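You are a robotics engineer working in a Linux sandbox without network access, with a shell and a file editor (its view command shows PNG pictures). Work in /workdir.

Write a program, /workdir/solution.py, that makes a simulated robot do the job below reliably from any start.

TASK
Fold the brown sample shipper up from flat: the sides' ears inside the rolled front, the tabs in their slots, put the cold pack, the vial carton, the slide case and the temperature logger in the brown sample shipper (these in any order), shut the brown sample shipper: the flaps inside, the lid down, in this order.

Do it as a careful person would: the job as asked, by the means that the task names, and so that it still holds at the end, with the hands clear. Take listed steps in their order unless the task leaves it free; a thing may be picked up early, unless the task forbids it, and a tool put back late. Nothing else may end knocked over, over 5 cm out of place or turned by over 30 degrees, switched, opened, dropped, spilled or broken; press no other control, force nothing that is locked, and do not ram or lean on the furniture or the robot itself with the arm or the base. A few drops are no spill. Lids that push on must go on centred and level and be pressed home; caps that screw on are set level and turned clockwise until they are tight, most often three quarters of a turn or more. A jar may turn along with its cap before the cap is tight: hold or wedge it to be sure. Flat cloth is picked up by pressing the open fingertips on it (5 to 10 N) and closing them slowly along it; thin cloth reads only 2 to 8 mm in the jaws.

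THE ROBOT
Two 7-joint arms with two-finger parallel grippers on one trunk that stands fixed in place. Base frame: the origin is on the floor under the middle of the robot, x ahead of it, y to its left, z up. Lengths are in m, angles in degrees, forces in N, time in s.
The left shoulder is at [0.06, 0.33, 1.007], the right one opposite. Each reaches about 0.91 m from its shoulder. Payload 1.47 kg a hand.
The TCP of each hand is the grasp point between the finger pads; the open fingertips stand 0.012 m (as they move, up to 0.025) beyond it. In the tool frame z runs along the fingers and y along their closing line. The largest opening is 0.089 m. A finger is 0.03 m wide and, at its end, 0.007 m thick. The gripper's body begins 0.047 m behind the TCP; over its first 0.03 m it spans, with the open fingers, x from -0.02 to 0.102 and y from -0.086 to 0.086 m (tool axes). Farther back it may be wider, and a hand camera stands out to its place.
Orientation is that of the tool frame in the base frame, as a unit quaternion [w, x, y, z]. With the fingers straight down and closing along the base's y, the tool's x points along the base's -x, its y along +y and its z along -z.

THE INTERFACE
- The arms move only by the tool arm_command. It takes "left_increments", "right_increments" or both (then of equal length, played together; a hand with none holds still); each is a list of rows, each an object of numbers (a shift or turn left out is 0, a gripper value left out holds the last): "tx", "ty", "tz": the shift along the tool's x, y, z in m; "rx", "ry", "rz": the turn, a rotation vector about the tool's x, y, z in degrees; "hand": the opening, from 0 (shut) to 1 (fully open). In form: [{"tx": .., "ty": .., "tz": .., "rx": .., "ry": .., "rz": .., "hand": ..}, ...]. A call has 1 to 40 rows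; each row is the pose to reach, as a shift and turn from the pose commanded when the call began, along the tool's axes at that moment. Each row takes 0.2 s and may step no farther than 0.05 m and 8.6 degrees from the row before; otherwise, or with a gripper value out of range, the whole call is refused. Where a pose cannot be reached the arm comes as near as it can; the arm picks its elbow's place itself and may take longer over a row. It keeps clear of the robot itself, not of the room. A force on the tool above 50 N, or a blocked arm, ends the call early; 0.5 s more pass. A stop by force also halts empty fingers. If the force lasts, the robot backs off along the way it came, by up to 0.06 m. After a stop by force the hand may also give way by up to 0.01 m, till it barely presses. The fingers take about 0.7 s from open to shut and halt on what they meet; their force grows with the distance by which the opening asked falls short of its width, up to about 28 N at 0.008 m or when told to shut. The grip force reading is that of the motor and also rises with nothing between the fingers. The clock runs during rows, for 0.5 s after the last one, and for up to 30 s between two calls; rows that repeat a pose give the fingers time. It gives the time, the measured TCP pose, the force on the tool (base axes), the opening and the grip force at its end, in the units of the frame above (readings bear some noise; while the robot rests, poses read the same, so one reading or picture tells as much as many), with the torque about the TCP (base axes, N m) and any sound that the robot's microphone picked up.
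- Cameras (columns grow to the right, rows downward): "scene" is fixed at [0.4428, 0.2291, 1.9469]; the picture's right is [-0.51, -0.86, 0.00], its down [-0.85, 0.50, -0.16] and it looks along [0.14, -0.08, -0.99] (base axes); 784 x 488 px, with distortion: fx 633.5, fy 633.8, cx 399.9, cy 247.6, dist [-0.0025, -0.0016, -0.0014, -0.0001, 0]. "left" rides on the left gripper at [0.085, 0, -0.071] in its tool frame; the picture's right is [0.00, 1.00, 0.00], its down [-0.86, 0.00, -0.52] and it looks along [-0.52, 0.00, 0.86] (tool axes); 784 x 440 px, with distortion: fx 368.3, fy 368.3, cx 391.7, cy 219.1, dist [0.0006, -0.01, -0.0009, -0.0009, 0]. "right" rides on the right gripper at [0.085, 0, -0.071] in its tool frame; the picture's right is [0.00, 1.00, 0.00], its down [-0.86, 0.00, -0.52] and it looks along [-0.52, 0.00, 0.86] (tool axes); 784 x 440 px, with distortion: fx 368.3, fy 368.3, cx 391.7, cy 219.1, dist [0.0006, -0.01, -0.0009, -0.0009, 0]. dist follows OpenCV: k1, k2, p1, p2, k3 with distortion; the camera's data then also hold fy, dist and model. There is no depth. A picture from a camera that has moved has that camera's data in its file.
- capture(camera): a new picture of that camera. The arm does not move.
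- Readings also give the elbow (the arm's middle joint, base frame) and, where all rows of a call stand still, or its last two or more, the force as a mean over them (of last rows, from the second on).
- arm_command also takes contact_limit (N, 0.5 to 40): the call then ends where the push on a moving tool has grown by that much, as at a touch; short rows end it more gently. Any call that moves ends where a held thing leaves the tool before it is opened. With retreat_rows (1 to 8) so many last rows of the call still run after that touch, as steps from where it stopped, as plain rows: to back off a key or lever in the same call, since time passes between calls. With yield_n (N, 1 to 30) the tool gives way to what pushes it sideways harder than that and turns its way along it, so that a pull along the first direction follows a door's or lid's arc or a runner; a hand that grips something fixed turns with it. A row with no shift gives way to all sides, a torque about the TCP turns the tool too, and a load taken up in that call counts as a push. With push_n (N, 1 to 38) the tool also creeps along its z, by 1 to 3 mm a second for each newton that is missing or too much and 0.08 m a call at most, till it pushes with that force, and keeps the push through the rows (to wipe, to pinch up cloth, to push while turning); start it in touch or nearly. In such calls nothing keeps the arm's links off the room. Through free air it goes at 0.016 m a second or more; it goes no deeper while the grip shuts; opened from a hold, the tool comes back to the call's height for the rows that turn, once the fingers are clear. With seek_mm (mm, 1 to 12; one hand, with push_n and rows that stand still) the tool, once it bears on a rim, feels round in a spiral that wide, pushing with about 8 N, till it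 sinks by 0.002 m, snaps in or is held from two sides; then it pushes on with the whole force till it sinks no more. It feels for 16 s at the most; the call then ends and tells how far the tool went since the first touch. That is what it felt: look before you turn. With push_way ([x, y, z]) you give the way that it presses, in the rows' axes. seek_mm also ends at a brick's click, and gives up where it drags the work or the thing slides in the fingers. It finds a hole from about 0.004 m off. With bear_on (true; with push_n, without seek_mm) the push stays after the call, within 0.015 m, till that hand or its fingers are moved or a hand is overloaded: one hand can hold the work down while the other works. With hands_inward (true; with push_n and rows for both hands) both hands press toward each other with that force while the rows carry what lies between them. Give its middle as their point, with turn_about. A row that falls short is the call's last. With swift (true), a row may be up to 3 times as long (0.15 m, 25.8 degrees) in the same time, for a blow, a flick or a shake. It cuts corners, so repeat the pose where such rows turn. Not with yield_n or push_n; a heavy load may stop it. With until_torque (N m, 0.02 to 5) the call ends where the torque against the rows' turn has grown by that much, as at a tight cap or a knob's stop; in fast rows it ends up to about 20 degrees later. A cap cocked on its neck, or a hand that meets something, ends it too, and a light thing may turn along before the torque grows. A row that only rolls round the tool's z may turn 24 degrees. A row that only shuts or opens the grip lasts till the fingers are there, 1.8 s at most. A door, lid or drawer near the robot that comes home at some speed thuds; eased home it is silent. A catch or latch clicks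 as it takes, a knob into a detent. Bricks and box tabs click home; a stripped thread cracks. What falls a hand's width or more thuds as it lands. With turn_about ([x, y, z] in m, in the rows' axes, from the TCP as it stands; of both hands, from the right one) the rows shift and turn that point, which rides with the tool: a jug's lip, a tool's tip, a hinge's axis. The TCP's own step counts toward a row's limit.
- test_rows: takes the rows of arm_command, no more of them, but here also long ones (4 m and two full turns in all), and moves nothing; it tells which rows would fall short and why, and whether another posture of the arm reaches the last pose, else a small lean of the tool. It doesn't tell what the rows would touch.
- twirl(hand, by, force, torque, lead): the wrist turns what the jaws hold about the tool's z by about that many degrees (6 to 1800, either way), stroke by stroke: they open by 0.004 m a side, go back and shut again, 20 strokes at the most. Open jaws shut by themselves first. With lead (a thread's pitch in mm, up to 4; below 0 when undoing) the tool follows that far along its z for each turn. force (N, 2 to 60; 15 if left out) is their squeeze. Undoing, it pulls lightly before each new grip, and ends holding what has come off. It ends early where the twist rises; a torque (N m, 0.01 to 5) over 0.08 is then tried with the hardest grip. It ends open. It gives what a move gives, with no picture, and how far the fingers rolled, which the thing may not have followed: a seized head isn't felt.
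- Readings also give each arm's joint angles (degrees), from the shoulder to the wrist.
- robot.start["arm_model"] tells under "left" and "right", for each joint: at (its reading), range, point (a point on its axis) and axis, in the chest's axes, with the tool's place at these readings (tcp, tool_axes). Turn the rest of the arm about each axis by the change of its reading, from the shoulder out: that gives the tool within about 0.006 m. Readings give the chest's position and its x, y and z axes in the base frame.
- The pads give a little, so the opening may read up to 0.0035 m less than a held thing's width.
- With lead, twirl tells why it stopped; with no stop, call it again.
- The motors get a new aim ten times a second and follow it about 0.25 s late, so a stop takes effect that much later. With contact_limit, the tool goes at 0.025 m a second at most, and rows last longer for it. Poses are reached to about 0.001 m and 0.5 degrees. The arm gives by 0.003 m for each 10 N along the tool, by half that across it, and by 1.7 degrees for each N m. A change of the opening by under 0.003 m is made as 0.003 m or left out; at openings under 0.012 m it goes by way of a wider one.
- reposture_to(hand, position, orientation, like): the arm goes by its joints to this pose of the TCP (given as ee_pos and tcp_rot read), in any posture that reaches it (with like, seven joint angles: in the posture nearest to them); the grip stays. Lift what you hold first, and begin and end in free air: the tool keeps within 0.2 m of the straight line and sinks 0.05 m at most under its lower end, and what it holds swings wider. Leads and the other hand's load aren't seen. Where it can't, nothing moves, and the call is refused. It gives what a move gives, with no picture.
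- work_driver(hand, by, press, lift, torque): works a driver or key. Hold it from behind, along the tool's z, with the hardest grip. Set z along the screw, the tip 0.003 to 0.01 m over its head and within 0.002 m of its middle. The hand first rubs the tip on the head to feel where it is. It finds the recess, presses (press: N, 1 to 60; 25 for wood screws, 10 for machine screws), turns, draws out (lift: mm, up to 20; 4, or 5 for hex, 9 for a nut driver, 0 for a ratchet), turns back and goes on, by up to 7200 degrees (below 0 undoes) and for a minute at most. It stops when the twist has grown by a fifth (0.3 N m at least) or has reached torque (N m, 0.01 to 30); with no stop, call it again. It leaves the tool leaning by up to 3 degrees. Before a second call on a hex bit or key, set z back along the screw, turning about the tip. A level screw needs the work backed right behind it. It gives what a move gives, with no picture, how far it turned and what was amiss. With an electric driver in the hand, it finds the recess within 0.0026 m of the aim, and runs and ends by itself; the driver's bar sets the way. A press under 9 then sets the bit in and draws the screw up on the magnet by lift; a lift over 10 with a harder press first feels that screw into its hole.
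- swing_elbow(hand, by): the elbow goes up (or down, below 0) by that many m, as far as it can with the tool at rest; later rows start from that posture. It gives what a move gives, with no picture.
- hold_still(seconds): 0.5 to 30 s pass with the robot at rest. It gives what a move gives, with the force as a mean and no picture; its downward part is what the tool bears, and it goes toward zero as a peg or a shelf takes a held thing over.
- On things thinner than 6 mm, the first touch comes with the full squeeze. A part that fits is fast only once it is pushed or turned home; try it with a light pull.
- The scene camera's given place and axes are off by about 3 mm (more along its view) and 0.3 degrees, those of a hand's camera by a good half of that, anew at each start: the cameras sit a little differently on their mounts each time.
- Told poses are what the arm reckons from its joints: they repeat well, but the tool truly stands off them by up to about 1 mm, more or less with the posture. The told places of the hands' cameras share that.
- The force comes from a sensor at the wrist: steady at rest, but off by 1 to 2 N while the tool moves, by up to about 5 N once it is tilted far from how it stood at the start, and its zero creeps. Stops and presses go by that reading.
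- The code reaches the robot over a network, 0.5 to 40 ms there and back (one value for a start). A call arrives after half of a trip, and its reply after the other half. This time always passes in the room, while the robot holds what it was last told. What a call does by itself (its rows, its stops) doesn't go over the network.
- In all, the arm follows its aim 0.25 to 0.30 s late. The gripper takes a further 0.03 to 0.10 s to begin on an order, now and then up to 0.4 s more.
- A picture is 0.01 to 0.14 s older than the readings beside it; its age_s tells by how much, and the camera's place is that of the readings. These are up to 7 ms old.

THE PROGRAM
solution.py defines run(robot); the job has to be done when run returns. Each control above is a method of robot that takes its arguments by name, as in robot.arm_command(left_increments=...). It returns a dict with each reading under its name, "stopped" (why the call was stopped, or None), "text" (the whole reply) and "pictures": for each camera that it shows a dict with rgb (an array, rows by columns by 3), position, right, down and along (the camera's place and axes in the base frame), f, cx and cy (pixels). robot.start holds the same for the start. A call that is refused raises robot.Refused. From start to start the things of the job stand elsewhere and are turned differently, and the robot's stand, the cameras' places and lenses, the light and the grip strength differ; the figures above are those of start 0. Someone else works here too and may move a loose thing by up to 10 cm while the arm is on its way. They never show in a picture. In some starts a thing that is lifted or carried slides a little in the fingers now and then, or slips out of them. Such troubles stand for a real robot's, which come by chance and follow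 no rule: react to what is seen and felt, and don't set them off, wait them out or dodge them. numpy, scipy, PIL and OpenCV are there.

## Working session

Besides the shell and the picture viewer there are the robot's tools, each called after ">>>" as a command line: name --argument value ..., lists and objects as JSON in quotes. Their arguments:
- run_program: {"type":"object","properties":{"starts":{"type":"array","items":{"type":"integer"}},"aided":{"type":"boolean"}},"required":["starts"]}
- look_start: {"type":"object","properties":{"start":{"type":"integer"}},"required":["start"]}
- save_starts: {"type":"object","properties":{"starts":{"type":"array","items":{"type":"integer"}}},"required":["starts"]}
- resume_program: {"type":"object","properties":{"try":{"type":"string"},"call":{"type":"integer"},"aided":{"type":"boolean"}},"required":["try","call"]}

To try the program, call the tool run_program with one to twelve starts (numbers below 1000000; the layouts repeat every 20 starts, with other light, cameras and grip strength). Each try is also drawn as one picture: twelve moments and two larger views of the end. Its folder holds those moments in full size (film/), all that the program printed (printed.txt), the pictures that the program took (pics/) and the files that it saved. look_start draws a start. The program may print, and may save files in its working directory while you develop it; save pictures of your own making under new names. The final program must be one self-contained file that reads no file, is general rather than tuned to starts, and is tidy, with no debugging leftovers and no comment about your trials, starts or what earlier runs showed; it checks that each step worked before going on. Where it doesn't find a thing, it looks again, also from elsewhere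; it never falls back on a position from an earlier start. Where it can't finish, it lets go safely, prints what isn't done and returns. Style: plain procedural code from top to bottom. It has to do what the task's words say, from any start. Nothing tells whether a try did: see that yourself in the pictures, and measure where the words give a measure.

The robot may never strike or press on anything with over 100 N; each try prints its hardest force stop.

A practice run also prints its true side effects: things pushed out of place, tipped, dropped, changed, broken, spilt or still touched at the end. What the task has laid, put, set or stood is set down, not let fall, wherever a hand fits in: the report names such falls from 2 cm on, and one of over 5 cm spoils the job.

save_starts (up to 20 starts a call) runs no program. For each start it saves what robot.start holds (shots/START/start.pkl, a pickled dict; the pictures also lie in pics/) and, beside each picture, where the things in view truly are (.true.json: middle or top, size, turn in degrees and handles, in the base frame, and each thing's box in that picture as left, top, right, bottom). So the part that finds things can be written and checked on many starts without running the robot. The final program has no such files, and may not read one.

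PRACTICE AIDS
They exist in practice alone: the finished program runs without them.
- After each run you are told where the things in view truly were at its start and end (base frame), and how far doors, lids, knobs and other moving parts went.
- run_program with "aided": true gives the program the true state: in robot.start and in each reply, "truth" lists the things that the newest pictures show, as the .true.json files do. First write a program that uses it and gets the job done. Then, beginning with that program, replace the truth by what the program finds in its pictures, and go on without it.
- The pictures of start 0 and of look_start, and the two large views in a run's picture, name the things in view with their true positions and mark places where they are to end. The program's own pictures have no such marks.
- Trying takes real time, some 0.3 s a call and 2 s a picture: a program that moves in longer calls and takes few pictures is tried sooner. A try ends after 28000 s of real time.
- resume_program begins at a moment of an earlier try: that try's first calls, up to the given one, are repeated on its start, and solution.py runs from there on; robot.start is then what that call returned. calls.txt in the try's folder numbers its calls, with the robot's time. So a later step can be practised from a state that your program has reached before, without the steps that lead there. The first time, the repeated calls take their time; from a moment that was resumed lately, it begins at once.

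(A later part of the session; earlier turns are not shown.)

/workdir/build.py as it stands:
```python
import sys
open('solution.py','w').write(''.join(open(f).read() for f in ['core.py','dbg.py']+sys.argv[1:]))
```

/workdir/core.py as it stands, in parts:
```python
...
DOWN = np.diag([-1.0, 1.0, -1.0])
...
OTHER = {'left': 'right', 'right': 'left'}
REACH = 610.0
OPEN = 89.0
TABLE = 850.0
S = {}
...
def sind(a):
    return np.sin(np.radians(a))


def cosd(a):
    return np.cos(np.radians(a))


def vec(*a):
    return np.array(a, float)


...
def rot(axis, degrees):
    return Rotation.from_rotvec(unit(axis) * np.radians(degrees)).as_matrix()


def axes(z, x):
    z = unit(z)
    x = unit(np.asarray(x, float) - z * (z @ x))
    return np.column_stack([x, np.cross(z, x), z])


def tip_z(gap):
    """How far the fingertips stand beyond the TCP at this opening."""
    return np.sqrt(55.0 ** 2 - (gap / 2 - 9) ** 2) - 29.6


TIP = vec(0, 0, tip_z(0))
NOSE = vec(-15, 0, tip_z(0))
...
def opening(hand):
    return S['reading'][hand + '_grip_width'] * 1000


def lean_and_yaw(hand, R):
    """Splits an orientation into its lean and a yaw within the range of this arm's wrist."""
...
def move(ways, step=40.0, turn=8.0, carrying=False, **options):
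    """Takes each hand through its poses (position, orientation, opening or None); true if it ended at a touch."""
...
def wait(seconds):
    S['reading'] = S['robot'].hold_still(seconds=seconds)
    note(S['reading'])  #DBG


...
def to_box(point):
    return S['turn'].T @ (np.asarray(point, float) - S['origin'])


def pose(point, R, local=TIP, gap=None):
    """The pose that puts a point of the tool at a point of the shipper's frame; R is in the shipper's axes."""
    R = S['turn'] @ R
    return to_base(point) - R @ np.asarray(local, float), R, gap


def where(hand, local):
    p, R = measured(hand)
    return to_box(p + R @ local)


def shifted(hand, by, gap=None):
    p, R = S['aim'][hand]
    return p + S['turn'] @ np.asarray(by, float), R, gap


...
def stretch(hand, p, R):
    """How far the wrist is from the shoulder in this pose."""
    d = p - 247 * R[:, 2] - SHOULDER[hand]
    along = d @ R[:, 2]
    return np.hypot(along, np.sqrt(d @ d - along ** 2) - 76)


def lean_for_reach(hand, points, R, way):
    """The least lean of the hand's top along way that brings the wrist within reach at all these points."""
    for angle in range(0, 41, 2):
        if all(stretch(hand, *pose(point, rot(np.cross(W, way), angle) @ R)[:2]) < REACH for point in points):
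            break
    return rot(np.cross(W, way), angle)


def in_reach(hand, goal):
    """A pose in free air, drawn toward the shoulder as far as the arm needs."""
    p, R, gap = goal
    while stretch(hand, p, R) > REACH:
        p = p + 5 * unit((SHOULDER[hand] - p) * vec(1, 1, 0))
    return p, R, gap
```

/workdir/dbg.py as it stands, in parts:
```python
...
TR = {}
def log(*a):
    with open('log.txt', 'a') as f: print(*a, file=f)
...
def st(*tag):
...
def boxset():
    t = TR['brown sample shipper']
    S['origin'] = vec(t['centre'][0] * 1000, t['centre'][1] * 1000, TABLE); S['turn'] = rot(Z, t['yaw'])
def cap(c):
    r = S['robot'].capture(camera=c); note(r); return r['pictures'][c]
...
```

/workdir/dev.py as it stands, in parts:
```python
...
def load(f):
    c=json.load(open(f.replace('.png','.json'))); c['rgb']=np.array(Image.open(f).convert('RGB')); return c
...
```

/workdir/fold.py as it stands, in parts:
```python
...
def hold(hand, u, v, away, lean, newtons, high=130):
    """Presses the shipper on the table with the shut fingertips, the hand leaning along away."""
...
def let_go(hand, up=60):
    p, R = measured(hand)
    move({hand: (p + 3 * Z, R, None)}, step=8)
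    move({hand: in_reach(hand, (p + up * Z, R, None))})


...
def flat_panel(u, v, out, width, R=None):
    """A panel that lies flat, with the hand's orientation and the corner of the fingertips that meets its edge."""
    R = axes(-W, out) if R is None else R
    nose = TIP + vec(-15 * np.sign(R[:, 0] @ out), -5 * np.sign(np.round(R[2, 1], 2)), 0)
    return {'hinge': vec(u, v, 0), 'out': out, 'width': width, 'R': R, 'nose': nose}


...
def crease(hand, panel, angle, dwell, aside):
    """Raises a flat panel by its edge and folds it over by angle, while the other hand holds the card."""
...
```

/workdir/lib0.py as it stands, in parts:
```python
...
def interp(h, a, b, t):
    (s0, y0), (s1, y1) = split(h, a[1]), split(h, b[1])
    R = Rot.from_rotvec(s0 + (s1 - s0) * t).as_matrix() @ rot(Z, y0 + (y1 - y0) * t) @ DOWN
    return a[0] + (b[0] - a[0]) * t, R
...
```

```bash
cd /workdir
python3 - <<'E'
s=open('core.py').read()
s=s.replace('''def in_reach(hand, goal):
    """A pose in free air, drawn toward the shoulder as far as the arm needs."""
    p, R, gap = goal
    while stretch(hand, p, R) > REACH:''','''def in_reach(hand, goal, limit=REACH):
    """A pose in free air, drawn toward the shoulder as far as the arm needs."""
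    p, R, gap = goal
    while stretch(hand, p, R) > limit:''')
s=s.replace("REACH = 610.0\n","REACH, FULL_REACH = 610.0, 638.0\n")
open('core.py','w').write(s)
E
cat > load.py <<'E'


ITEMS = {
    'cold pack': {'size': (75, 45, 17), 'place': (-27, 35)},
    'vial carton': {'size': (52, 36, 22), 'place': (32, 46)},
    'slide case': {'size': (82, 30, 17), 'place': (32, -28)},
    'temperature logger': {'size': (60, 32, 16), 'place': (-30, -39)},
}


def park(hand):
    """Takes a hand up and back, out of the other's way."""
    p, R = S['aim'][hand]
    side = 1 if hand == 'left' else -1
    rest = vec(290, 320 * side, 1130)
    if np.linalg.norm(p - rest) > 5:
        move({hand: [in_reach(hand, (vec(p[0], p[1], max(p[2], 1000)), R, None)), (rest, rot(Z, 80 * side) @ DOWN, None)]})


def grip_pose(name, centre, along, lean, gap, high=0):
    """The pose that holds an item by its long sides, with the hand's top leaning away from the camera's side."""
    R = rot(np.cross(along, W), lean) @ axes(-W, along)
    point = centre + W * (5 + 15 * abs(sind(lean)) + high) + along * 5 * sind(lean)
    return pose(point, R, (0, 0, tip_z(ITEMS[name]['size'][1])), gap)


def wrist_room(hand, R):
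    """How many degrees this orientation is from the ends of the wrist's range."""
    yaw = lean_and_yaw(hand, R)[1] * (1 if hand == 'left' else -1)
    return min(yaw, 315 - yaw)


def plan_grip(name, centre, along, goal):
    """The hand, the least lean and the camera's side at both ends that reach an item and its goal."""
    plans = []
    for hand in OTHER:
        for lean in range(-15, 31, 5):
            for here in (along, -along):
                for there in (V, -V):
                    ends = [grip_pose(name, point, way, lean, 0, high) for point, way, high in ((centre, here, 10), (goal, there, 60))]
                    far = max(stretch(hand, p, R) for p, R, _ in ends)
                    if far < FULL_REACH and all(wrist_room(hand, R) > 0 for _, R, _ in ends):
                        yaws = [lean_and_yaw(hand, R)[1] for _, R, _ in ends]
                        cost = abs(lean) + 0.03 * (np.ptp(yaws) + np.abs(yaws).max()) + 4 * (hand == 'left') + 0.3 * max(0, far - REACH)
                        plans.append((cost, hand, lean, here, there))
    return min(plans, key=lambda plan: plan[0])[1:] if plans else None


def load_item(name):
    length, width, height = ITEMS[name]['size']
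    goal = vec(*ITEMS[name]['place'], 3)
    centre, along = find_item(name)
    hand, lean, here, there = plan_grip(name, centre, along, goal)
    log(name, hand, lean)  #DBG
    park(OTHER[hand])

    def at(point, way, high, gap=None):
        return in_reach(hand, grip_pose(name, point, way, lean, gap, high), FULL_REACH)

    move({hand: [at(centre, here, 90, width + 12), at(centre, here, 30)]})
    move({hand: at(centre, here, 0)}, step=15)
    move({hand: at(centre, here, 0, width - 9)})
    st('grip', opening(hand))  #DBG
    move({hand: [at(centre, here, 10), at(centre, here, 65), at(goal, there, 60), at(goal, there, 12)]}, carrying=True)
    move({hand: at(goal, there, -4)}, carrying=True, contact_limit=3)
    st('down', opening(hand), where(hand, vec(0, 0, tip_z(width))))  #DBG
    move({hand: shifted(hand, (0, 0, 0), width + 6)})
    move({hand: at(goal, there, 70)}, step=20)
    st('put', to_box(np.array(TR[name]['centre']) * 1000), TR[name]['yaw'])  #DBG
E
cat > j2.py <<'E'
def find_item(name):
    cap('scene')
    t = TR[name]
    return to_box(np.array(t['centre']) * 1000) * vec(1, 1, 0), S['turn'].T @ rot(Z, t['yaw']) @ X
def job():
    park('left'); park('right'); cap('scene'); boxset()
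    for name in ITEMS: load_item(name)
    park('left'); park('right')
E
python3 build.py fold.py load.py j2.py; tail -8 runs/034_start13/calls.txt | cut -c1-150
```

```text
150 229.8 s arm_command
151 231.1 s arm_command
152 231.8 s arm_command
153 233.1 s arm_command
154 236.6 s hold_still
155 236.7 s capture
156 236.7 s capture
157 236.8 s capture
```

>>> resume_program --try "runs/034_start13" --call 154 --aided true

```text
start 13: the program ran to its end; ended at 303 s after 41 calls; force stops 0; side effects: none; picture: runs/036_start13/film.png
truly, at the start (base frame, m): brown sample shipper middle [0.384, 0.196, 0.851], turned -15.0 degrees; cold pack middle [0.33, -0.074, 0.858], turned -94.0 degrees; brown sample shipper inside top [0.384, 0.197, 0.853], turned -15.0 degrees; vial carton middle [0.413, -0.09, 0.861], turned 83.0 degrees; slide case middle [0.478, -0.104, 0.858], turned -74.0 degrees; temperature logger middle [0.54, -0.138, 0.858], turned -92.0 degrees; brown sample shipper right side middle [0.48, 0.169, 0.851], turned to 0.0 degrees (shut 90.0, open 0.0); brown sample shipper back wall middle [0.414, 0.306, 0.851], turned to -0.0 degrees (shut 90.0, open 0.0); brown sample shipper right back ear middle [0.509, 0.279, 0.851], turned to 0.0 degrees (shut 90.0, open 0.0); brown sample shipper front wall middle [0.354, 0.085, 0.851], turned to -0.0 degrees (shut 90.0, open 0.0); brown sample shipper left side middle [0.288, 0.222, 0.851], turned to 0.0 degrees (shut 90.0, open 0.0); brown sample shipper right front ear middle [0.449, 0.057, 0.851], turned to -0.0 degrees (shut 90.0, open 0.0); brown sample shipper wall top middle [0.347, 0.06, 0.851], turned to 0.0 degrees (shut 90.0, open 0.0); glass vial middle [0.67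, 0.186, 0.943], turned -99.0 degrees; glass vial middle [0.67, 0.202, 0.943], turned -86.0 degrees; glass vial middle [0.67, 0.17, 0.943], turned -62.0 degrees
truly, at the end (base frame, m): brown sample shipper middle [0.385, 0.203, 0.851], turned -16.0 degrees; cold pack middle [0.369, 0.244, 0.861], turned -106.0 degrees; brown sample shipper inside top [0.386, 0.204, 0.853], turned -16.0 degrees; vial carton middle [0.428, 0.238, 0.864], turned 74.0 degrees; slide case middle [0.408, 0.167, 0.861], turned -106.0 degrees; temperature logger middle [0.345, 0.174, 0.861], turned -106.0 degrees; brown sample shipper left back ear middle [0.359, 0.3, 0.874], turned to 93.7 degrees (shut 90.0, open 0.0); brown sample shipper left side middle [0.312, 0.223, 0.874], turned to 89.2 degrees (shut 90.0, open 0.0); thumb nut middle [0.351, -0.453, 0.876], turned -90.0 degrees; brown sample shipper back wall middle [0.416, 0.313, 0.852], turned to 0.1 degrees (shut 90.0, open 0.0); brown sample shipper right back ear middle [0.458, 0.272, 0.874], turned to 94.7 degrees (shut 90.0, open 0.0); brown sample shipper left lid wing middle [0.36, 0.445, 0.852], turned to 0.0 degrees (shut 90.0, open 0.0); purple vial middle [0.351, -0.495, 0.876], turned -90.0 degrees; brown sample shipper wall top middle [0.362, 0.117, 0.897], turned to 88.8 degrees (shut 90.0, open 0.0); thumb nut middle [0.435, -0.453, 0.876], turned -90.0 degrees; red vial middle [0.393, -0.495, 0.876], turned -90.0 degrees
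truly, parts that move: brown sample shipper right side turns from 90 (shut) to 0 (open) degrees: 0 at the start, 0 to 91.9 on the way, 89.2 at the end; brown sample shipper back wall turns from 90 (shut) to 0 (open) degrees: -0 at the start, -0.9 to 0.1 on the way, 0.1 at the end; brown sample shipper right back ear turns from 90 (shut) to 0 (open) degrees: 0 at the start, 0 to 99 on the way, 94.7 at the end; brown sample shipper front wall turns from 90 (shut) to 0 (open) degrees: -0 at the start, -0 to 90 on the way, 89.3 at the end; brown sample shipper left side turns from 90 (shut) to 0 (open) degrees: 0 at the start, 0 to 91.9 on the way, 89.2 at the end; brown sample shipper right front ear turns from 90 (shut) to 0 (open) degrees: -0 at the start, -0 to 89.9 on the way, 89.6 at the end; brown sample shipper wall top turns from 90 (shut) to 0 (open) degrees: 0 at the start, 0 to 90 on the way, 88.8 at the end; brown sample shipper inner wall turns from 90 (shut) to 0 (open) degrees: 110.3 at the start, 90.2 to 111.5 on the way, 90.2 at the end
```

```bash
cd /workdir; cat runs/036_start13/log.txt; tail -4 runs/036_start13/calls.txt
```

```text
cold pack right 0
248.4 grip 44.699999999999996 L(-0 0 0) R(0 -0 0) LS=89 RS=89 RFe=90 LBe=94 RBe=95? FW=89 WT=89 IW=90
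253.6 down 44.699999999999996 [-27.6  35.1   8.4] L(-0 -0 0) R(0 -0 0) 
256.1 put [-27.6  34.7  11. ] -106.0 L(-0 0 -0) R(-0 -0 -0) 
vial carton left 0
265.6 grip 36.0 L(-0 0 -0) R(0 -0 -0) 
270.3 down 36.0 [32.  45.8  8.2] L(-0 -0 0) R(0 -0 -0) 
272.6 put [31.7 45.5 14. ] 74.0 L(-0 -0 0) R(0 -0 0) 
slide case right 0
280.0 grip 29.9 L(-0 -0 0) R(0 -0 0) 
284.7 down 29.9 [ 31.4 -28.7   7.6] L(-0 -0 -0) R(0 -1 1) 
287.0 put [ 32.  -28.3  11. ] -106.0 L(-0 0 0) R(-0 -0 -1) 
temperature logger right 0
291.7 grip 31.9 L(-0 -0 0) R(0 -0 0) 
296.8 down 31.9 [-30.5 -38.4   7.9] L(-0 0 0) R(0 -0 1) 
299.1 put [-30.5 -38.9  11. ] -106.0 L(-0 -0 0) R(0 -0 -0) 
302.8 end L(-0 -0 0) R(0 0 -0) LS=89? RS=89? RFe=90? LBe=94? RBe=95? FW=89? WT=89? IW=90? BW=0? LID=0? LW=0? RW=0?
192 302.8 s arm_command
193 302.8 s capture
194 302.9 s capture
195 302.9 s capture
```

```bash
cd /workdir; cat > lid.py <<'E'


def take_front(w=28):
    """Takes the rolled front between the right fingers."""
    R = lean_for_reach('right', [vec(0, -88, w + 20)], axes(-W, -U), -U) @ axes(-W, -U)

    def at(high, gap):
        return pose((0, -88, w + high), R, (0, 0, tip_z(9)), gap)

    move({'right': [in_reach('right', at(80, 30)), at(30, 30), at(0, 30)]})
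    move({'right': at(0, 0)})
    st('front', opening('right'))  #DBG
    return at


def slide_shipper():
    """Draws the shipper to the right, square to the robot, where both hands have room at the lid."""
    at = take_front()
    S['origin'], S['turn'] = vec(S['origin'][0], max(S['origin'][1] - 300, -130), TABLE), np.eye(3)
    move({'right': at(0, 0)}, step=15, turn=2)
    move({'right': at(0, 30)})
    move({'right': in_reach('right', at(70, 30))})
    st('slid')  #DBG
E
cat > j2.py <<'E'
def air(hand, *goals):
    move({hand: [in_reach(hand, pose(point, axes(-W, camera), gap=0)) for point, camera in goals]})
def job():
    cap('scene'); boxset()
    slide_shipper(); cap('scene'); boxset()
    hold('right', 25, 200, -V, 40, 27); cap('scene'); boxset()
    air('left', ((-130, 260, 200), -U))
    crease('left', flat_panel(-71.5, 250, -U, 37), 165, 4, 0 * V); boxset()
    air('left', ((-50, 330, 130), -U), ((110, 330, 130), -U))
    let_go('right', 20); boxset()
    hold('right', -15, 185, -V, 40, 27, high=20); boxset()
    crease('left', flat_panel(71.5, 230, U, 37, rot(U, -30) @ axes(-W, -U)), 165, 4, 20 * V); boxset()
    air('left', ((0, 380, 130), V))
    crease('left', flat_panel(0, 309.5, V, 36), 170, 5, 0 * V); boxset()
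    let_go('right', 100)
E
python3 build.py fold.py load.py lid.py j2.py
```

```text
(no output)
```

>>> resume_program --try "runs/036_start13" --call 192 --aided true

```text
start 13: the program ran to its end; ended at 432 s after 93 calls; force stops 0; side effects: none; picture: runs/037_start13/film.png
truly, at the start (base frame, m): brown sample shipper middle [0.384, 0.196, 0.851], turned -15.0 degrees; cold pack middle [0.33, -0.074, 0.858], turned -94.0 degrees; brown sample shipper inside top [0.384, 0.197, 0.853], turned -15.0 degrees; vial carton middle [0.413, -0.09, 0.861], turned 83.0 degrees; slide case middle [0.478, -0.104, 0.858], turned -74.0 degrees; temperature logger middle [0.54, -0.138, 0.858], turned -92.0 degrees; brown sample shipper right side middle [0.48, 0.169, 0.851], turned to 0.0 degrees (shut 90.0, open 0.0); brown sample shipper back wall middle [0.414, 0.306, 0.851], turned to -0.0 degrees (shut 90.0, open 0.0); brown sample shipper right back ear middle [0.509, 0.279, 0.851], turned to 0.0 degrees (shut 90.0, open 0.0); brown sample shipper front wall middle [0.354, 0.085, 0.851], turned to -0.0 degrees (shut 90.0, open 0.0); brown sample shipper left side middle [0.288, 0.222, 0.851], turned to 0.0 degrees (shut 90.0, open 0.0); brown sample shipper right front ear middle [0.449, 0.057, 0.851], turned to -0.0 degrees (shut 90.0, open 0.0); brown sample shipper wall top middle [0.347, 0.06, 0.851], turned to 0.0 degrees (shut 90.0, open 0.0); glass vial middle [0.67, 0.186, 0.943], turned -99.0 degrees; glass vial middle [0.67, 0.202, 0.943], turned -86.0 degrees; glass vial middle [0.67, 0.17, 0.943], turned -62.0 degrees
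truly, at the end (base frame, m): brown sample shipper middle [0.383, -0.093, 0.851], turned -3.0 degrees; cold pack middle [0.357, -0.057, 0.861], turned -93.0 degrees; brown sample shipper lid flap middle [0.398, 0.213, 0.869], turned to 100.9 degrees (shut 90.0, open 0.0); brown sample shipper left lid wing middle [0.324, 0.136, 0.869], turned to 95.4 degrees (shut 90.0, open 0.0); brown sample shipper lid middle [0.394, 0.13, 0.851], turned to 0.0 degrees (shut 90.0, open 0.0); brown sample shipper back wall middle [0.389, 0.021, 0.851], turned to -0.0 degrees (shut 90.0, open 0.0); brown sample shipper right lid wing middle [0.465, 0.129, 0.869], turned to 93.8 degrees (shut 90.0, open 0.0); brown sample shipper left back ear middle [0.336, -0.004, 0.874], turned to 93.6 degrees (shut 90.0, open 0.0); brown sample shipper left side middle [0.306, -0.089, 0.874], turned to 89.0 degrees (shut 90.0, open 0.0); brown sample shipper right side middle [0.46, -0.097, 0.874], turned to 89.0 degrees (shut 90.0, open 0.0); used pipette tip middle [0.567, 0.093, 0.853], turned -160.0 degrees; sample pot cap middle [0.619, 0.004, 0.901], turned -90.0 degrees; glass vial middle [0.67, 0.235, 0.943], turned -110.0 degrees; glass vial middle [0.67, 0.218, 0.943], turned -73.0 degrees; glass vial middle [0.67, 0.202, 0.943], turned -86.0 degrees; sample pot middle [0.619, 0.004, 0.877], turned -90.0 degrees
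truly, parts that move: brown sample shipper right side turns from 90 (shut) to 0 (open) degrees: 0 at the start, 0 to 89.2 on the way, 89 at the end; brown sample shipper back wall turns from 90 (shut) to 0 (open) degrees: -0 at the start, -0.2 to 0.1 on the way, -0 at the end; brown sample shipper right back ear turns from 90 (shut) to 0 (open) degrees: 0 at the start, 0 to 94.7 on the way, 94.6 at the end; brown sample shipper front wall turns from 90 (shut) to 0 (open) degrees: -0 at the start, -0 to 89.7 on the way, 89.3 at the end; brown sample shipper left side turns from 90 (shut) to 0 (open) degrees: 0 at the start, 0 to 89.2 on the way, 89 at the end; brown sample shipper right front ear turns from 90 (shut) to 0 (open) degrees: -0 at the start, -0 to 89.6 on the way, 89.6 at the end; brown sample shipper wall top turns from 90 (shut) to 0 (open) degrees: 0 at the start, 0 to 88.9 on the way, 87.1 at the end; brown sample shipper left front ear turns from 90 (shut) to 0 (open) degrees: 89.6 at the start, 89.6 to 89.6 on the way, 89.6 at the end
```

```bash
cd /workdir; cat runs/037_start13/log.txt; tail -4 runs/037_start13/calls.txt
```

```text
307.9 front 9.6 L(-0 0 0) R(0 -0 0) LS=89 RS=89 LFe=90 RFe=90 LBe=94 RBe=95 FW=90 WT=89 IW=92
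314.5 slid L(-0 0 0) R(-0 0 0) WT=87
322.6 hold L(-0 0 0) R(-5 -2 28) 
330.7 push 35 -4.0 36.5 -0.5 -0.3 L(-7 0 9) R(1 0 25) 
331.9 push 30.0 -1.6 36.3 -0.5 -0.3 L(-18 -0 10) R(8 3 21) 
332.8 push 29.1 1.1 35.6 -0.4 -0.3 L(-16 -2 4) R(11 1 21) 
333.6 lift 1.4 L(-11 -1 -1) R(11 1 21) LW=3 | (-2 0) -1.0 
334.5 lift 5.1 L(-15 2 -2) R(11 1 21) LW=8 | (-3 0) -2.0 
335.4 lift 9.1 L(-14 3 -3) R(11 1 21) LW=14 | (-4 0) -2.0 
336.4 lift 19.8 L(-0 -0 0) R(8 -0 23) LW=2 | (-5 0) -2.0 
340.4 push 35 -2.0 37.6 -0.3 -0.4 L(-7 -2 5) R(2 -4 25)  | (-5 0) -2.0 
341.5 push 30.0 -1.2 37.3 -0.4 -0.4 L(-18 -3 9) R(10 1 22)  | (-5 0) -2.0 
342.5 push 29.4 1.2 36.2 -0.4 -0.4 L(-17 -2 5) R(12 -1 22)  | (-6 0) -3.0 
343.2 push 28.5 2.1 36.0 -0.4 -0.4 L(-17 -1 3) R(11 -1 23)  | (-6 0) -3.0 
344.0 lift 1.5 L(-14 1 -0) R(11 0 22) LW=5 | (-7 1) -3.0 
344.9 lift 6.3 L(-15 1 -1) R(11 0 22) LW=13 | (-7 1) -4.0 
345.9 lift 10.2 L(-16 3 -2) R(11 -0 22) LW=19 | (-8 1) -4.0 
346.8 lift 16.4 L(-15 5 1) R(11 -0 22) LW=30 | (-8 1) -4.0 
350.5 free L(-0 0 0) R(-1 -6 28) LW=11 | (-8 1) -4.0 
351.9 in L(-14 2 6) R(1 -5 27)  | (-8 1) -4.0 
353.2 45 L(-7 2 -2) R(2 -4 26) LW=40 | (-8 2) -4.0 
355.8 max [-27.8   9.8] L(-2 -1 4) R(2 -4 26) LW=165 | (-8 2) -4.0 
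361.9 rest L(0 -0 0) R(2 -4 26) LW=96 | (-8 2) -4.0 
370.2 hold L(-0 -0 0) R(-4 -5 27) 
376.1 push 35 -5.5 39.0 -0.6 -0.5 L(5 0 8) R(-8 -5 28) 
377.2 push 30.0 -5.4 35.7 -0.5 -0.5 L(9 -2 6) R(-12 -8 30) 
378.1 push 25.4 -5.9 35.6 -0.4 -0.5 L(16 -3 5) R(-13 -7 30) 
378.9 lift 1.0 L(16 -1 -0) R(-14 -5 30) RW=2 | (3 1) 1.0 
379.9 lift 5.2 L(16 0 -1) R(-13 -5 30) RW=9 | (3 1) 1.0 
380.8 lift 10.2 L(17 2 -2) R(-13 -4 30) RW=17 | (3 2) 2.0 
381.7 lift 15.3 L(16 2 0) R(-14 -4 30) RW=26 | (3 2) 2.0 
385.5 free L(-0 -0 -0) R(-6 -1 26) RW=9 | (3 2) 2.0 
386.8 in L(11 -2 1) R(-6 -1 26) RW=12 | (4 2) 2.0 
388.2 45 L(8 -0 -0) R(-6 -1 26) RW=44 | (4 2) 2.0 
390.7 max [-27.   10.6] L(1 -1 5) R(-6 -0 26) RW=161 | (4 2) 2.0 
397.0 rest L(-0 -0 -0) R(-6 -1 26) RW=94 | (4 2) 2.0 
408.9 push 34 -2.0 37.2 -0.5 -0.3 L(-1 9 6) R(-7 -5 28) 
410.1 push 29.2 -0.7 37.2 -0.5 -0.3 L(0 18 4) R(-9 -13 31) 
410.8 lift 1.7 L(2 18 -0) R(-9 -13 31) FL=4
411.7 lift 7.0 L(3 17 -0) R(-9 -13 31) FL=12
412.7 lift 12.9 L(1 17 2) R(-8 -12 31) FL=21
413.6 lift 18.4 L(0 17 5) R(-8 -12 31) FL=31
417.5 free L(-0 -0 -0) R(-4 -3 26) FL=12
418.9 in L(-1 13 3) R(-5 -3 27) 
420.2 45 L(-0 6 2) R(-5 -3 26) FL=46
422.8 max [-27.5   5.9] L(-1 1 4) R(-5 -3 27) FL=172
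430.0 rest L(-0 -0 -0) R(-5 -3 27) FL=101
432.3 end L(-0 -0 -0) R(0 -0 0) LS=89? RS=89? LFe=90? RFe=90? LBe=94? RBe=95? FW=89? WT=87? IW=92? BW=0? LID=0? LW=95? RW=94? FL=101?
282 432.3 s arm_command
283 432.3 s capture
284 432.4 s capture
285 432.4 s capture
```

```bash
cd /workdir; cat >> lid.py <<'E'


def lid_pose(a, push=0):
    """The left fingers behind the lid when it has swung by a from flat."""
    wall = min(90, 0.85 * a)
    hinge = vec(0, 91.5 + 45 * cosd(wall), 1.5 + 45 * sind(wall))
    along, normal = vec(0, cosd(a), sind(a)), vec(0, sind(a), -cosd(a))
    R = rot(U, -np.interp(a, [5, 65, 120, 170], [0, 28, 28, 10])) @ axes(-W, V)
    if a < 65:
        return pose(hinge + 174.5 * along - push * V, R, NOSE - vec(0, 0, np.interp(a, [2, 30], [2, 20])), 0)
    return pose(hinge + 152 * along + normal * (1.5 + 15 * abs(R[:, 0] @ normal) - push), R, TIP, 0)


def shut_lid():
    at = take_front()
    move({'left': [shifted('left', 30 * V), pose((0, 322, 30), axes(-W, V), NOSE, 0), pose((0, 322, 4), axes(-W, V), NOSE, 0)]})
    move({'left': pose((0, 322, -4), axes(-W, V), NOSE, 0)}, contact_limit=2)
    st('table', where('left', NOSE))  #DBG
    move({'left': shifted('left', -30 * V)}, contact_limit=5)
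    st('edge', where('left', NOSE))  #DBG
    for a in (2, 6, 12, 20, 30, 40, 50, 60, 70, 80, 90, 100, 112):
        move({'left': lid_pose(a, np.interp(a, [10, 30], [5, 0]))}, step=15)
        st('lid', a)  #DBG
    move({'right': at(0, 30)})
    R = axes(-W * cosd(40) + V * sind(40), -U)
    move({'right': [at(35, 30), shifted('right', (0, -50, 35), 0), pose((0, -115, 15), R), pose((0, -100, 15), R)]})
    for a in (120, 130, 138, 144, 150, 156, 162, 166, 170, 174, 177, 180):
        move({'left': lid_pose(a)}, step=10)
        st('lid', a)  #DBG
    for push in (4, 8, 12):
        move({'left': lid_pose(180, push)})
        st('push', push)  #DBG
    wait(3)
    let_go('left', 100); st('up')
    let_go('right', 100); wait(3); cap('scene'); st('free')
E
cat > j2.py <<'E'
def job():
    cap('scene'); boxset()
    shut_lid()
E
python3 build.py fold.py load.py lid.py j2.py; python3 - <<'E'
import json
for l in open('/workdir/runs/036_start13/log.jsonl'):
    r=json.loads(l); print(r['t'], r['left_ft_force'][2], r['right_ft_force'][2], end=' | ')
E
```

```text
240.0 -0.3 -0.1 | 243.8 0.0 -0.2 | 246.5 0.0 -0.1 | 247.5 0.0 -0.2 | 248.4 0.0 0.0 | 252.2 0.1 -0.3 | 253.6 0.1 0.3 | 254.5 0.0 -0.1 | 256.1 -0.1 -0.4 | 260.2 -0.1 -0.2 | 263.7 -0.1 -0.1 | 264.6 -0.1 -0.3 | 265.6 -0.1 -0.2 | 268.9 -0.3 -0.1 | 270.3 0.4 -0.3 | 271.3 0.0 -0.1 | 272.6 0.1 0.0 | 274.8 0.1 0.0 | 277.6 0.1 -0.2 | 278.5 0.1 0.0 | 280.0 0.0 0.0 | 283.2 -0.1 -0.4 | 284.7 -0.1 0.5 | 285.6 -0.1 -0.2 | 287.0 0.0 -0.5 | 289.8 0.1 0.2 | 290.7 0.2 0.2 | 291.7 0.2 0.1 | 295.4 0.0 -0.2 | 296.8 0.0 0.5 | 297.7 0.0 0.0 | 299.1 0.0 -0.3 | 302.8 0.0 -0.3 | 
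```

>>> resume_program --try "runs/037_start13" --call 282 --aided true

```text
start 13: the program ran to its end; ended at 484 s after 46 calls; force stops 0; side effects: none; picture: runs/038_start13/film.png
truly, at the start (base frame, m): brown sample shipper middle [0.384, 0.196, 0.851], turned -15.0 degrees; cold pack middle [0.33, -0.074, 0.858], turned -94.0 degrees; brown sample shipper inside top [0.384, 0.197, 0.853], turned -15.0 degrees; vial carton middle [0.413, -0.09, 0.861], turned 83.0 degrees; slide case middle [0.478, -0.104, 0.858], turned -74.0 degrees; temperature logger middle [0.54, -0.138, 0.858], turned -92.0 degrees; brown sample shipper right side middle [0.48, 0.169, 0.851], turned to 0.0 degrees (shut 90.0, open 0.0); brown sample shipper back wall middle [0.414, 0.306, 0.851], turned to -0.0 degrees (shut 90.0, open 0.0); brown sample shipper right back ear middle [0.509, 0.279, 0.851], turned to 0.0 degrees (shut 90.0, open 0.0); brown sample shipper front wall middle [0.354, 0.085, 0.851], turned to -0.0 degrees (shut 90.0, open 0.0); brown sample shipper left side middle [0.288, 0.222, 0.851], turned to 0.0 degrees (shut 90.0, open 0.0); brown sample shipper right front ear middle [0.449, 0.057, 0.851], turned to -0.0 degrees (shut 90.0, open 0.0); brown sample shipper wall top middle [0.347, 0.06, 0.851], turned to 0.0 degrees (shut 90.0, open 0.0); glass vial middle [0.67, 0.186, 0.943], turned -99.0 degrees; glass vial middle [0.67, 0.202, 0.943], turned -86.0 degrees; glass vial middle [0.67, 0.17, 0.943], turned -62.0 degrees
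truly, at the end (base frame, m): brown sample shipper middle [0.384, -0.093, 0.851], turned -3.0 degrees; cold pack middle [0.358, -0.057, 0.861], turned -93.0 degrees; brown sample shipper inside top [0.384, -0.091, 0.853], turned -3.0 degrees; vial carton middle [0.417, -0.049, 0.864], turned 87.0 degrees; slide case middle [0.413, -0.123, 0.861], turned -93.0 degrees; temperature logger middle [0.35, -0.128, 0.861], turned -93.0 degrees; brown sample shipper wall top middle [0.379, -0.181, 0.897], turned to 85.2 degrees (shut 90.0, open 0.0); brown sample shipper front wall middle [0.379, -0.184, 0.874], turned to 89.4 degrees (shut 90.0, open 0.0); brown sample shipper inner wall middle [0.379, -0.177, 0.875], turned to 93.8 degrees (shut 90.0, open 0.0); brown sample shipper left front ear middle [0.331, -0.178, 0.874], turned to 89.6 degrees (shut 90.0, open 0.0); brown sample shipper right front ear middle [0.427, -0.184, 0.874], turned to 89.6 degrees (shut 90.0, open 0.0); brown sample shipper right side middle [0.46, -0.097, 0.874], turned to 89.0 degrees (shut 90.0, open 0.0); brown sample shipper left side middle [0.307, -0.089, 0.874], turned to 89.0 degrees (shut 90.0, open 0.0); brown sample shipper right back ear middle [0.439, -0.009, 0.874], turned to 94.6 degrees (shut 90.0, open 0.0); brown sample shipper left back ear middle [0.337, -0.004, 0.874], turned to 93.6 degrees (shut 90.0, open 0.0); brown sample shipper back wall middle [0.389, 0.021, 0.851], turned to -0.0 degrees (shut 90.0, open 0.0)
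truly, parts that move: brown sample shipper right side turns from 90 (shut) to 0 (open) degrees: 0 at the start, 0 to 89.2 on the way, 89 at the end; brown sample shipper back wall turns from 90 (shut) to 0 (open) degrees: -0 at the start, -0.2 to 0.1 on the way, -0 at the end; brown sample shipper right back ear turns from 90 (shut) to 0 (open) degrees: 0 at the start, 0 to 94.7 on the way, 94.6 at the end; brown sample shipper front wall turns from 90 (shut) to 0 (open) degrees: -0 at the start, -0 to 90.5 on the way, 89.4 at the end; brown sample shipper left side turns from 90 (shut) to 0 (open) degrees: 0 at the start, 0 to 89.2 on the way, 89 at the end; brown sample shipper right front ear turns from 90 (shut) to 0 (open) degrees: -0 at the start, -0 to 90 on the way, 89.6 at the end; brown sample shipper wall top turns from 90 (shut) to 0 (open) degrees: 0 at the start, 0 to 88.9 on the way, 85.2 at the end; brown sample shipper left back ear turns from 90 (shut) to 0 (open) degrees: 93.7 at the start, 93.6 to 93.7 on the way, 93.6 at the end
```

```bash
cd /workdir; cat runs/038_start13/log.txt; tail -4 runs/038_start13/calls.txt
```

```text
437.2 front 9.6 L(-0 -0 -0) R(-0 -1 0) LS=89 RS=89 RFe=90 LBe=94? RBe=95 FW=90 WT=87 IW=93 LW=95 RW=94 FL=101 | (-0 2) 0.0 
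439.7 table [ -0.4 322.2  -0.6] L(-1 -0 1) R(0 -0 0)  | (-0 2) 0.0 
441.1 edge [ -0.2 311.4  -0.1] L(-0 1 0) R(-0 -2 1) 
441.9 lid 2 L(-0 7 0) R(0 -7 1) LID=2 | (0 -2) 0.0 
442.6 lid 6 L(-0 7 0) R(-1 -8 3) LID=4 | (0 -3) 0.0 
443.6 lid 12 L(0 8 1) R(1 -8 1) LID=8 | (0 -3) 0.0 
444.5 lid 20 L(-0 8 2) R(-1 -9 3) LID=14 | (0 -3) 0.0 
445.4 lid 30 L(-0 6 2) R(-0 -9 2) LID=31 | (0 -3) 0.0 
446.6 lid 40 L(-0 4 3) R(-0 -7 3) LID=44 | (0 -3) 0.0 
447.7 lid 50 L(-1 2 2) R(-0 -4 1) LID=55
448.9 lid 60 L(-0 1 0) R(-0 -2 2) LID=61
450.0 lid 70 L(0 0 1) R(-0 -2 2) LID=64
451.2 lid 80 L(-0 -0 -0) R(0 -0 0) 
452.3 lid 90 L(0 -0 -0) R(-0 -0 0) LID=20
453.5 lid 100 L(0 -0 -0) R(-1 -0 1) 
454.6 lid 112 L(0 -0 -0) R(-0 -1 0) 
459.4 lid 120 L(0 -0 -0) R(0 -1 0) WT=85
460.5 lid 130 L(-0 -0 -0) R(0 -1 1) 
461.7 lid 138 L(-0 -0 0) R(0 -1 0) 
462.6 lid 144 L(-0 -0 -0) R(0 -0 0) 
463.6 lid 150 L(-0 -0 0) R(0 -1 0) 
464.5 lid 156 L(-0 -0 0) R(0 -1 1) 
465.4 lid 162 L(-0 -1 0) R(0 -1 0) 
466.6 lid 166 L(0 -0 -0) R(0 -1 0) 
467.5 lid 170 L(-0 -0 -0) R(0 -1 0) 
468.2 lid 174 L(-0 -0 0) R(0 -1 0) 
469.0 lid 177 L(-0 -0 -0) R(0 -1 1) 
469.7 lid 180 L(-0 -0 0) R(0 -1 1) 
470.5 push 4 L(-0 -0 0) R(0 -1 0) 
471.2 push 8 L(-0 -0 0) R(0 -1 0) 
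472.0 push 12 L(0 -0 0) R(0 -1 0) 
478.2 up L(-0 -0 -0) R(0 -1 1) 
483.6 free L(-0 -0 -0) R(0 -0 1) 
483.6 end L(-0 -0 -0) R(0 -0 1) LS=89? RS=89? LFe=90? RFe=90? LBe=94? RBe=95? FW=89? WT=85? IW=94? BW=0? LID=20? LW=95? RW=94? FL=101?
325 483.6 s capture
326 483.7 s capture
327 483.7 s capture
328 483.8 s capture
```

```bash
cd /workdir
cat > lid.py <<'E'


def side_pose(high, gap, tilt=0):
    """The right fingers astride the near side; tilt turns them with the shipper about its front edge."""
    R = rot(U, 25) @ axes(-W, -V)
    return pose(vec(0, -93, 0) + rot(U, tilt) @ (vec(-76.5, 103, 28) - high * R[:, 2]), rot(U, tilt) @ R, (0, 0, tip_z(3)), gap)


def take_side():
    move({'right': [in_reach('right', side_pose(100, 26)), side_pose(35, 26), side_pose(0, 26)]})
    move({'right': side_pose(0, 0)})
    st('side', opening('right'))  #DBG


def slide_shipper():
    """Draws the shipper to the right, square to the robot, where both hands have room at the lid."""
    take_side()
    S['origin'], S['turn'] = vec(S['origin'][0], max(S['origin'][1] - 300, -130), TABLE), np.eye(3)
    move({'right': side_pose(0, 0)}, step=15, turn=2)
    move({'right': side_pose(0, 26)})
    move({'right': in_reach('right', side_pose(70, 26))})
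    st('slid')  #DBG


def lid_pose(a, push=0):
    """The left fingers behind the lid when it has swung by a from flat."""
    wall = min(90, max(0.6 * a, a - 10))
    hinge = vec(0, 91.5 + 45 * cosd(wall), 1.5 + 45 * sind(wall))
    along, normal = vec(0, cosd(a), sind(a)), vec(0, sind(a), -cosd(a))
    R = rot(U, -np.interp(a, [90, 170], [40, 10])) @ axes(-W, -V)
    if a < 50:
        return pose(hinge + 173 * along + 1.5 * normal, R, TIP + vec(15, 0, -22), 0)
    return pose(hinge + 151 * along + normal * (1.5 + 15 * abs(R[:, 0] @ normal) - push), R, TIP, 0)


def shut_lid():
    take_side()
    R = rot(U, -40) @ axes(-W, -V)
    move({'left': [pose((0, 360, 120), R, TIP, 0), pose((0, 345, 13), R, TIP, 0)]})
    move({'right': side_pose(0, 0, 9)}, step=6, turn=2)
    st('tilt', TR['brown sample shipper lid flap']['centre'])  #DBG
    move({'left': pose((0, 295, 13), R, TIP, 0)}, step=15)
    move({'right': side_pose(0, 0, 0), 'left': lid_pose(14)}, step=6, turn=2)
    for a in (20, 30, 40, 49, 60, 70, 80, 90, 100, 112):
        move({'left': lid_pose(a)}, step=15)
        st('lid', a)  #DBG
    move({'right': side_pose(0, 26)})
    R = axes(-W * cosd(40) + V * sind(40), -U)
    move({'right': [side_pose(45, 26), pose((0, -125, 70), R, gap=0), pose((0, -115, 15), R), pose((0, -100, 15), R)]})
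    for a in (120, 130, 138, 144, 150, 156, 162, 166, 170, 174, 177, 180):
        move({'left': lid_pose(a)}, step=10)
        st('lid', a)  #DBG
    for push in (4, 8, 12):
        move({'left': lid_pose(180, push)})
        st('push', push)  #DBG
    wait(3)
    let_go('left', 100); st('up')
    let_go('right', 100); wait(3); cap('scene'); st('free')
E
python3 build.py fold.py load.py lid.py j2.py
```

```text
(no output)
```

>>> resume_program --try "runs/037_start13" --call 282 --aided true

```text
start 13: the program ran to its end; ended at 499 s after 44 calls; force stops 0; side effects: shipper lid is still touched; picture: runs/039_start13/film.png
truly, at the start (base frame, m): brown sample shipper middle [0.384, 0.196, 0.851], turned -15.0 degrees; cold pack middle [0.33, -0.074, 0.858], turned -94.0 degrees; brown sample shipper inside top [0.384, 0.197, 0.853], turned -15.0 degrees; vial carton middle [0.413, -0.09, 0.861], turned 83.0 degrees; slide case middle [0.478, -0.104, 0.858], turned -74.0 degrees; temperature logger middle [0.54, -0.138, 0.858], turned -92.0 degrees; brown sample shipper right side middle [0.48, 0.169, 0.851], turned to 0.0 degrees (shut 90.0, open 0.0); brown sample shipper back wall middle [0.414, 0.306, 0.851], turned to -0.0 degrees (shut 90.0, open 0.0); brown sample shipper right back ear middle [0.509, 0.279, 0.851], turned to 0.0 degrees (shut 90.0, open 0.0); brown sample shipper front wall middle [0.354, 0.085, 0.851], turned to -0.0 degrees (shut 90.0, open 0.0); brown sample shipper left side middle [0.288, 0.222, 0.851], turned to 0.0 degrees (shut 90.0, open 0.0); brown sample shipper right front ear middle [0.449, 0.057, 0.851], turned to -0.0 degrees (shut 90.0, open 0.0); brown sample shipper wall top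 middle [0.347, 0.06, 0.851], turned to 0.0 degrees (shut 90.0, open 0.0); glass vial middle [0.67, 0.186, 0.943], turned -99.0 degrees; glass vial middle [0.67, 0.202, 0.943], turned -86.0 degrees; glass vial middle [0.67, 0.17, 0.943], turned -62.0 degrees
truly, at the end (base frame, m): brown sample shipper middle [0.378, -0.09, 0.851], turned -9.0 degrees; cold pack middle [0.355, -0.051, 0.861], turned -99.0 degrees; brown sample shipper inside top [0.378, -0.088, 0.853], turned -9.0 degrees; vial carton middle [0.415, -0.048, 0.864], turned 81.0 degrees; slide case middle [0.402, -0.124, 0.861], turned -100.0 degrees; temperature logger middle [0.34, -0.123, 0.861], turned -99.0 degrees; brown sample shipper lid flap middle [0.369, -0.145, 0.972], turned to 100.7 degrees (shut 90.0, open 0.0); brown sample shipper wall top middle [0.365, -0.177, 0.897], turned to 86.7 degrees (shut 90.0, open 0.0); brown sample shipper front wall middle [0.364, -0.181, 0.874], turned to 89.4 degrees (shut 90.0, open 0.0); brown sample shipper lid middle [0.381, -0.066, 0.942], turned to 65.2 degrees (shut 90.0, open 0.0); brown sample shipper inner wall middle [0.365, -0.174, 0.875], turned to 92.3 degrees (shut 90.0, open 0.0); brown sample shipper right lid wing middle [0.45, -0.088, 0.929], turned to 93.6 degrees (shut 90.0, open 0.0); brown sample shipper left lid wing middle [0.31, -0.067, 0.929], turned to 95.3 degrees (shut 90.0, open 0.0); brown sample shipper right side middle [0.454, -0.101, 0.874], turned to 89.5 degrees (shut 90.0, open 0.0); brown sample shipper left side middle [0.302, -0.078, 0.874], turned to 89.5 degrees (shut 90.0, open 0.0); brown sample shipper back wall middle [0.392, 0.004, 0.874], turned to 82.5 degrees (shut 90.0, open 0.0)
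truly, parts that move: brown sample shipper right side turns from 90 (shut) to 0 (open) degrees: 0 at the start, 0 to 89.6 on the way, 89.5 at the end; brown sample shipper back wall turns from 90 (shut) to 0 (open) degrees: -0 at the start, -1.9 to 90.7 on the way, 82.5 at the end; brown sample shipper right back ear turns from 90 (shut) to 0 (open) degrees: 0 at the start, 0 to 94.6 on the way, 94.6 at the end; brown sample shipper front wall turns from 90 (shut) to 0 (open) degrees: -0 at the start, -0 to 89.4 on the way, 89.4 at the end; brown sample shipper left side turns from 90 (shut) to 0 (open) degrees: 0 at the start, 0 to 89.6 on the way, 89.5 at the end; brown sample shipper right front ear turns from 90 (shut) to 0 (open) degrees: -0 at the start, -0 to -0 on the way, -0 at the end; brown sample shipper wall top turns from 90 (shut) to 0 (open) degrees: 0 at the start, 0 to 86.7 on the way, 86.7 at the end; brown sample shipper lid flap turns from 90 (shut) to 0 (open) degrees: 100.9 at the start, 100.7 to 101.8 on the way, 100.7 at the end
```

```bash
cd /workdir; cat runs/039_start13/log.txt; tail -4 runs/039_start13/calls.txt
```

```text
439.2 side 3.2 L(-0 -0 0) R(0 -0 0) LS=89 RS=89 LBe=94 RBe=95? LW=95 RW=94 FL=101
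446.8 tilt [0.399, 0.207, 0.919] L(0 -0 -0) R(1 -1 -0) BW=-2 | (0 -2) 0.0 9
450.6 lid 20 L(0 0 -0) R(0 -1 0) BW=10 LID=10
451.7 lid 30 L(-0 0 -1) R(0 -1 0) BW=17 LID=13
452.9 lid 40 L(-0 0 -1) R(0 -1 0) BW=27
454.0 lid 49 L(-0 -0 -1) R(0 -1 0) BW=36
455.2 lid 60 L(-0 0 -0) R(0 -1 0) BW=47
457.1 lid 70 L(-0 0 -0) R(-0 -1 -0) BW=58
459.0 lid 80 L(-0 0 -0) R(0 -1 0) BW=69
460.1 lid 90 L(-0 0 0) R(0 -1 0) BW=79 LID=11
461.3 lid 100 L(0 0 -0) R(0 -1 0) BW=90
462.4 lid 112 L(-1 4 2) R(2 -4 -0) LID=20 | (1 -2) -1.0 
473.7 lid 120 L(0 0 0) R(0 -1 1) LID=30 | (-6 2) -6.0 
474.8 lid 130 L(-0 0 0) R(0 -1 1) LID=40 | (-6 1) -6.0 
476.0 lid 138 L(-0 0 0) R(0 -1 1) LID=48 | (-6 2) -6.0 
477.1 lid 144 L(-0 0 0) R(0 -1 0) LID=54 | (-6 2) -6.0 
478.0 lid 150 L(0 -0 0) R(0 -1 1) LID=60 | (-6 2) -6.0 
479.0 lid 156 L(-0 -0 1) R(0 -0 0) LID=66 | (-6 2) -6.0 
480.7 lid 162 L(-0 -0 0) R(0 -0 1) LID=72 | (-5 2) -6.0 
481.6 lid 166 L(-0 0 0) R(0 -0 1) LID=76 | (-5 2) -6.0 
482.6 lid 170 L(-0 -1 1) R(0 -0 0) LID=80 | (-5 3) -6.0 
483.3 lid 174 L(0 -0 0) R(0 -0 1) LID=84 | (-5 3) -6.0 
484.2 lid 177 L(-0 -0 0) R(0 -0 0) LID=87 | (-5 3) -6.0 
485.0 lid 180 L(0 0 1) R(0 -0 0) LID=90 | (-5 3) -6.0 
485.7 push 4 L(-0 -0 1) R(0 -0 0)  | (-5 3) -6.0 
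486.4 push 8 L(-1 1 5) R(0 -1 0) LID=92 | (-5 3) -6.0 
487.2 push 12 L(-1 2 12) R(0 -0 0)  | (-5 3) -6.0 
493.6 up L(0 -1 1) R(0 -0 0) LBe=89 BW=82 LID=65 | (-5 3) -6.0 
499.2 free L(-0 -0 0) R(0 -0 0) FW=89? WT=87? IW=92? | (-5 3) -6.0 
499.2 end L(-0 -0 0) R(0 -0 0) LS=90? RS=90? LBe=89 RBe=95? FW=89? WT=87? IW=92? BW=82? LID=65? LW=95? RW=94? FL=101? | (-5 3) -6.0 
323 499.2 s capture
324 499.2 s capture
325 499.3 s capture
326 499.3 s capture
```

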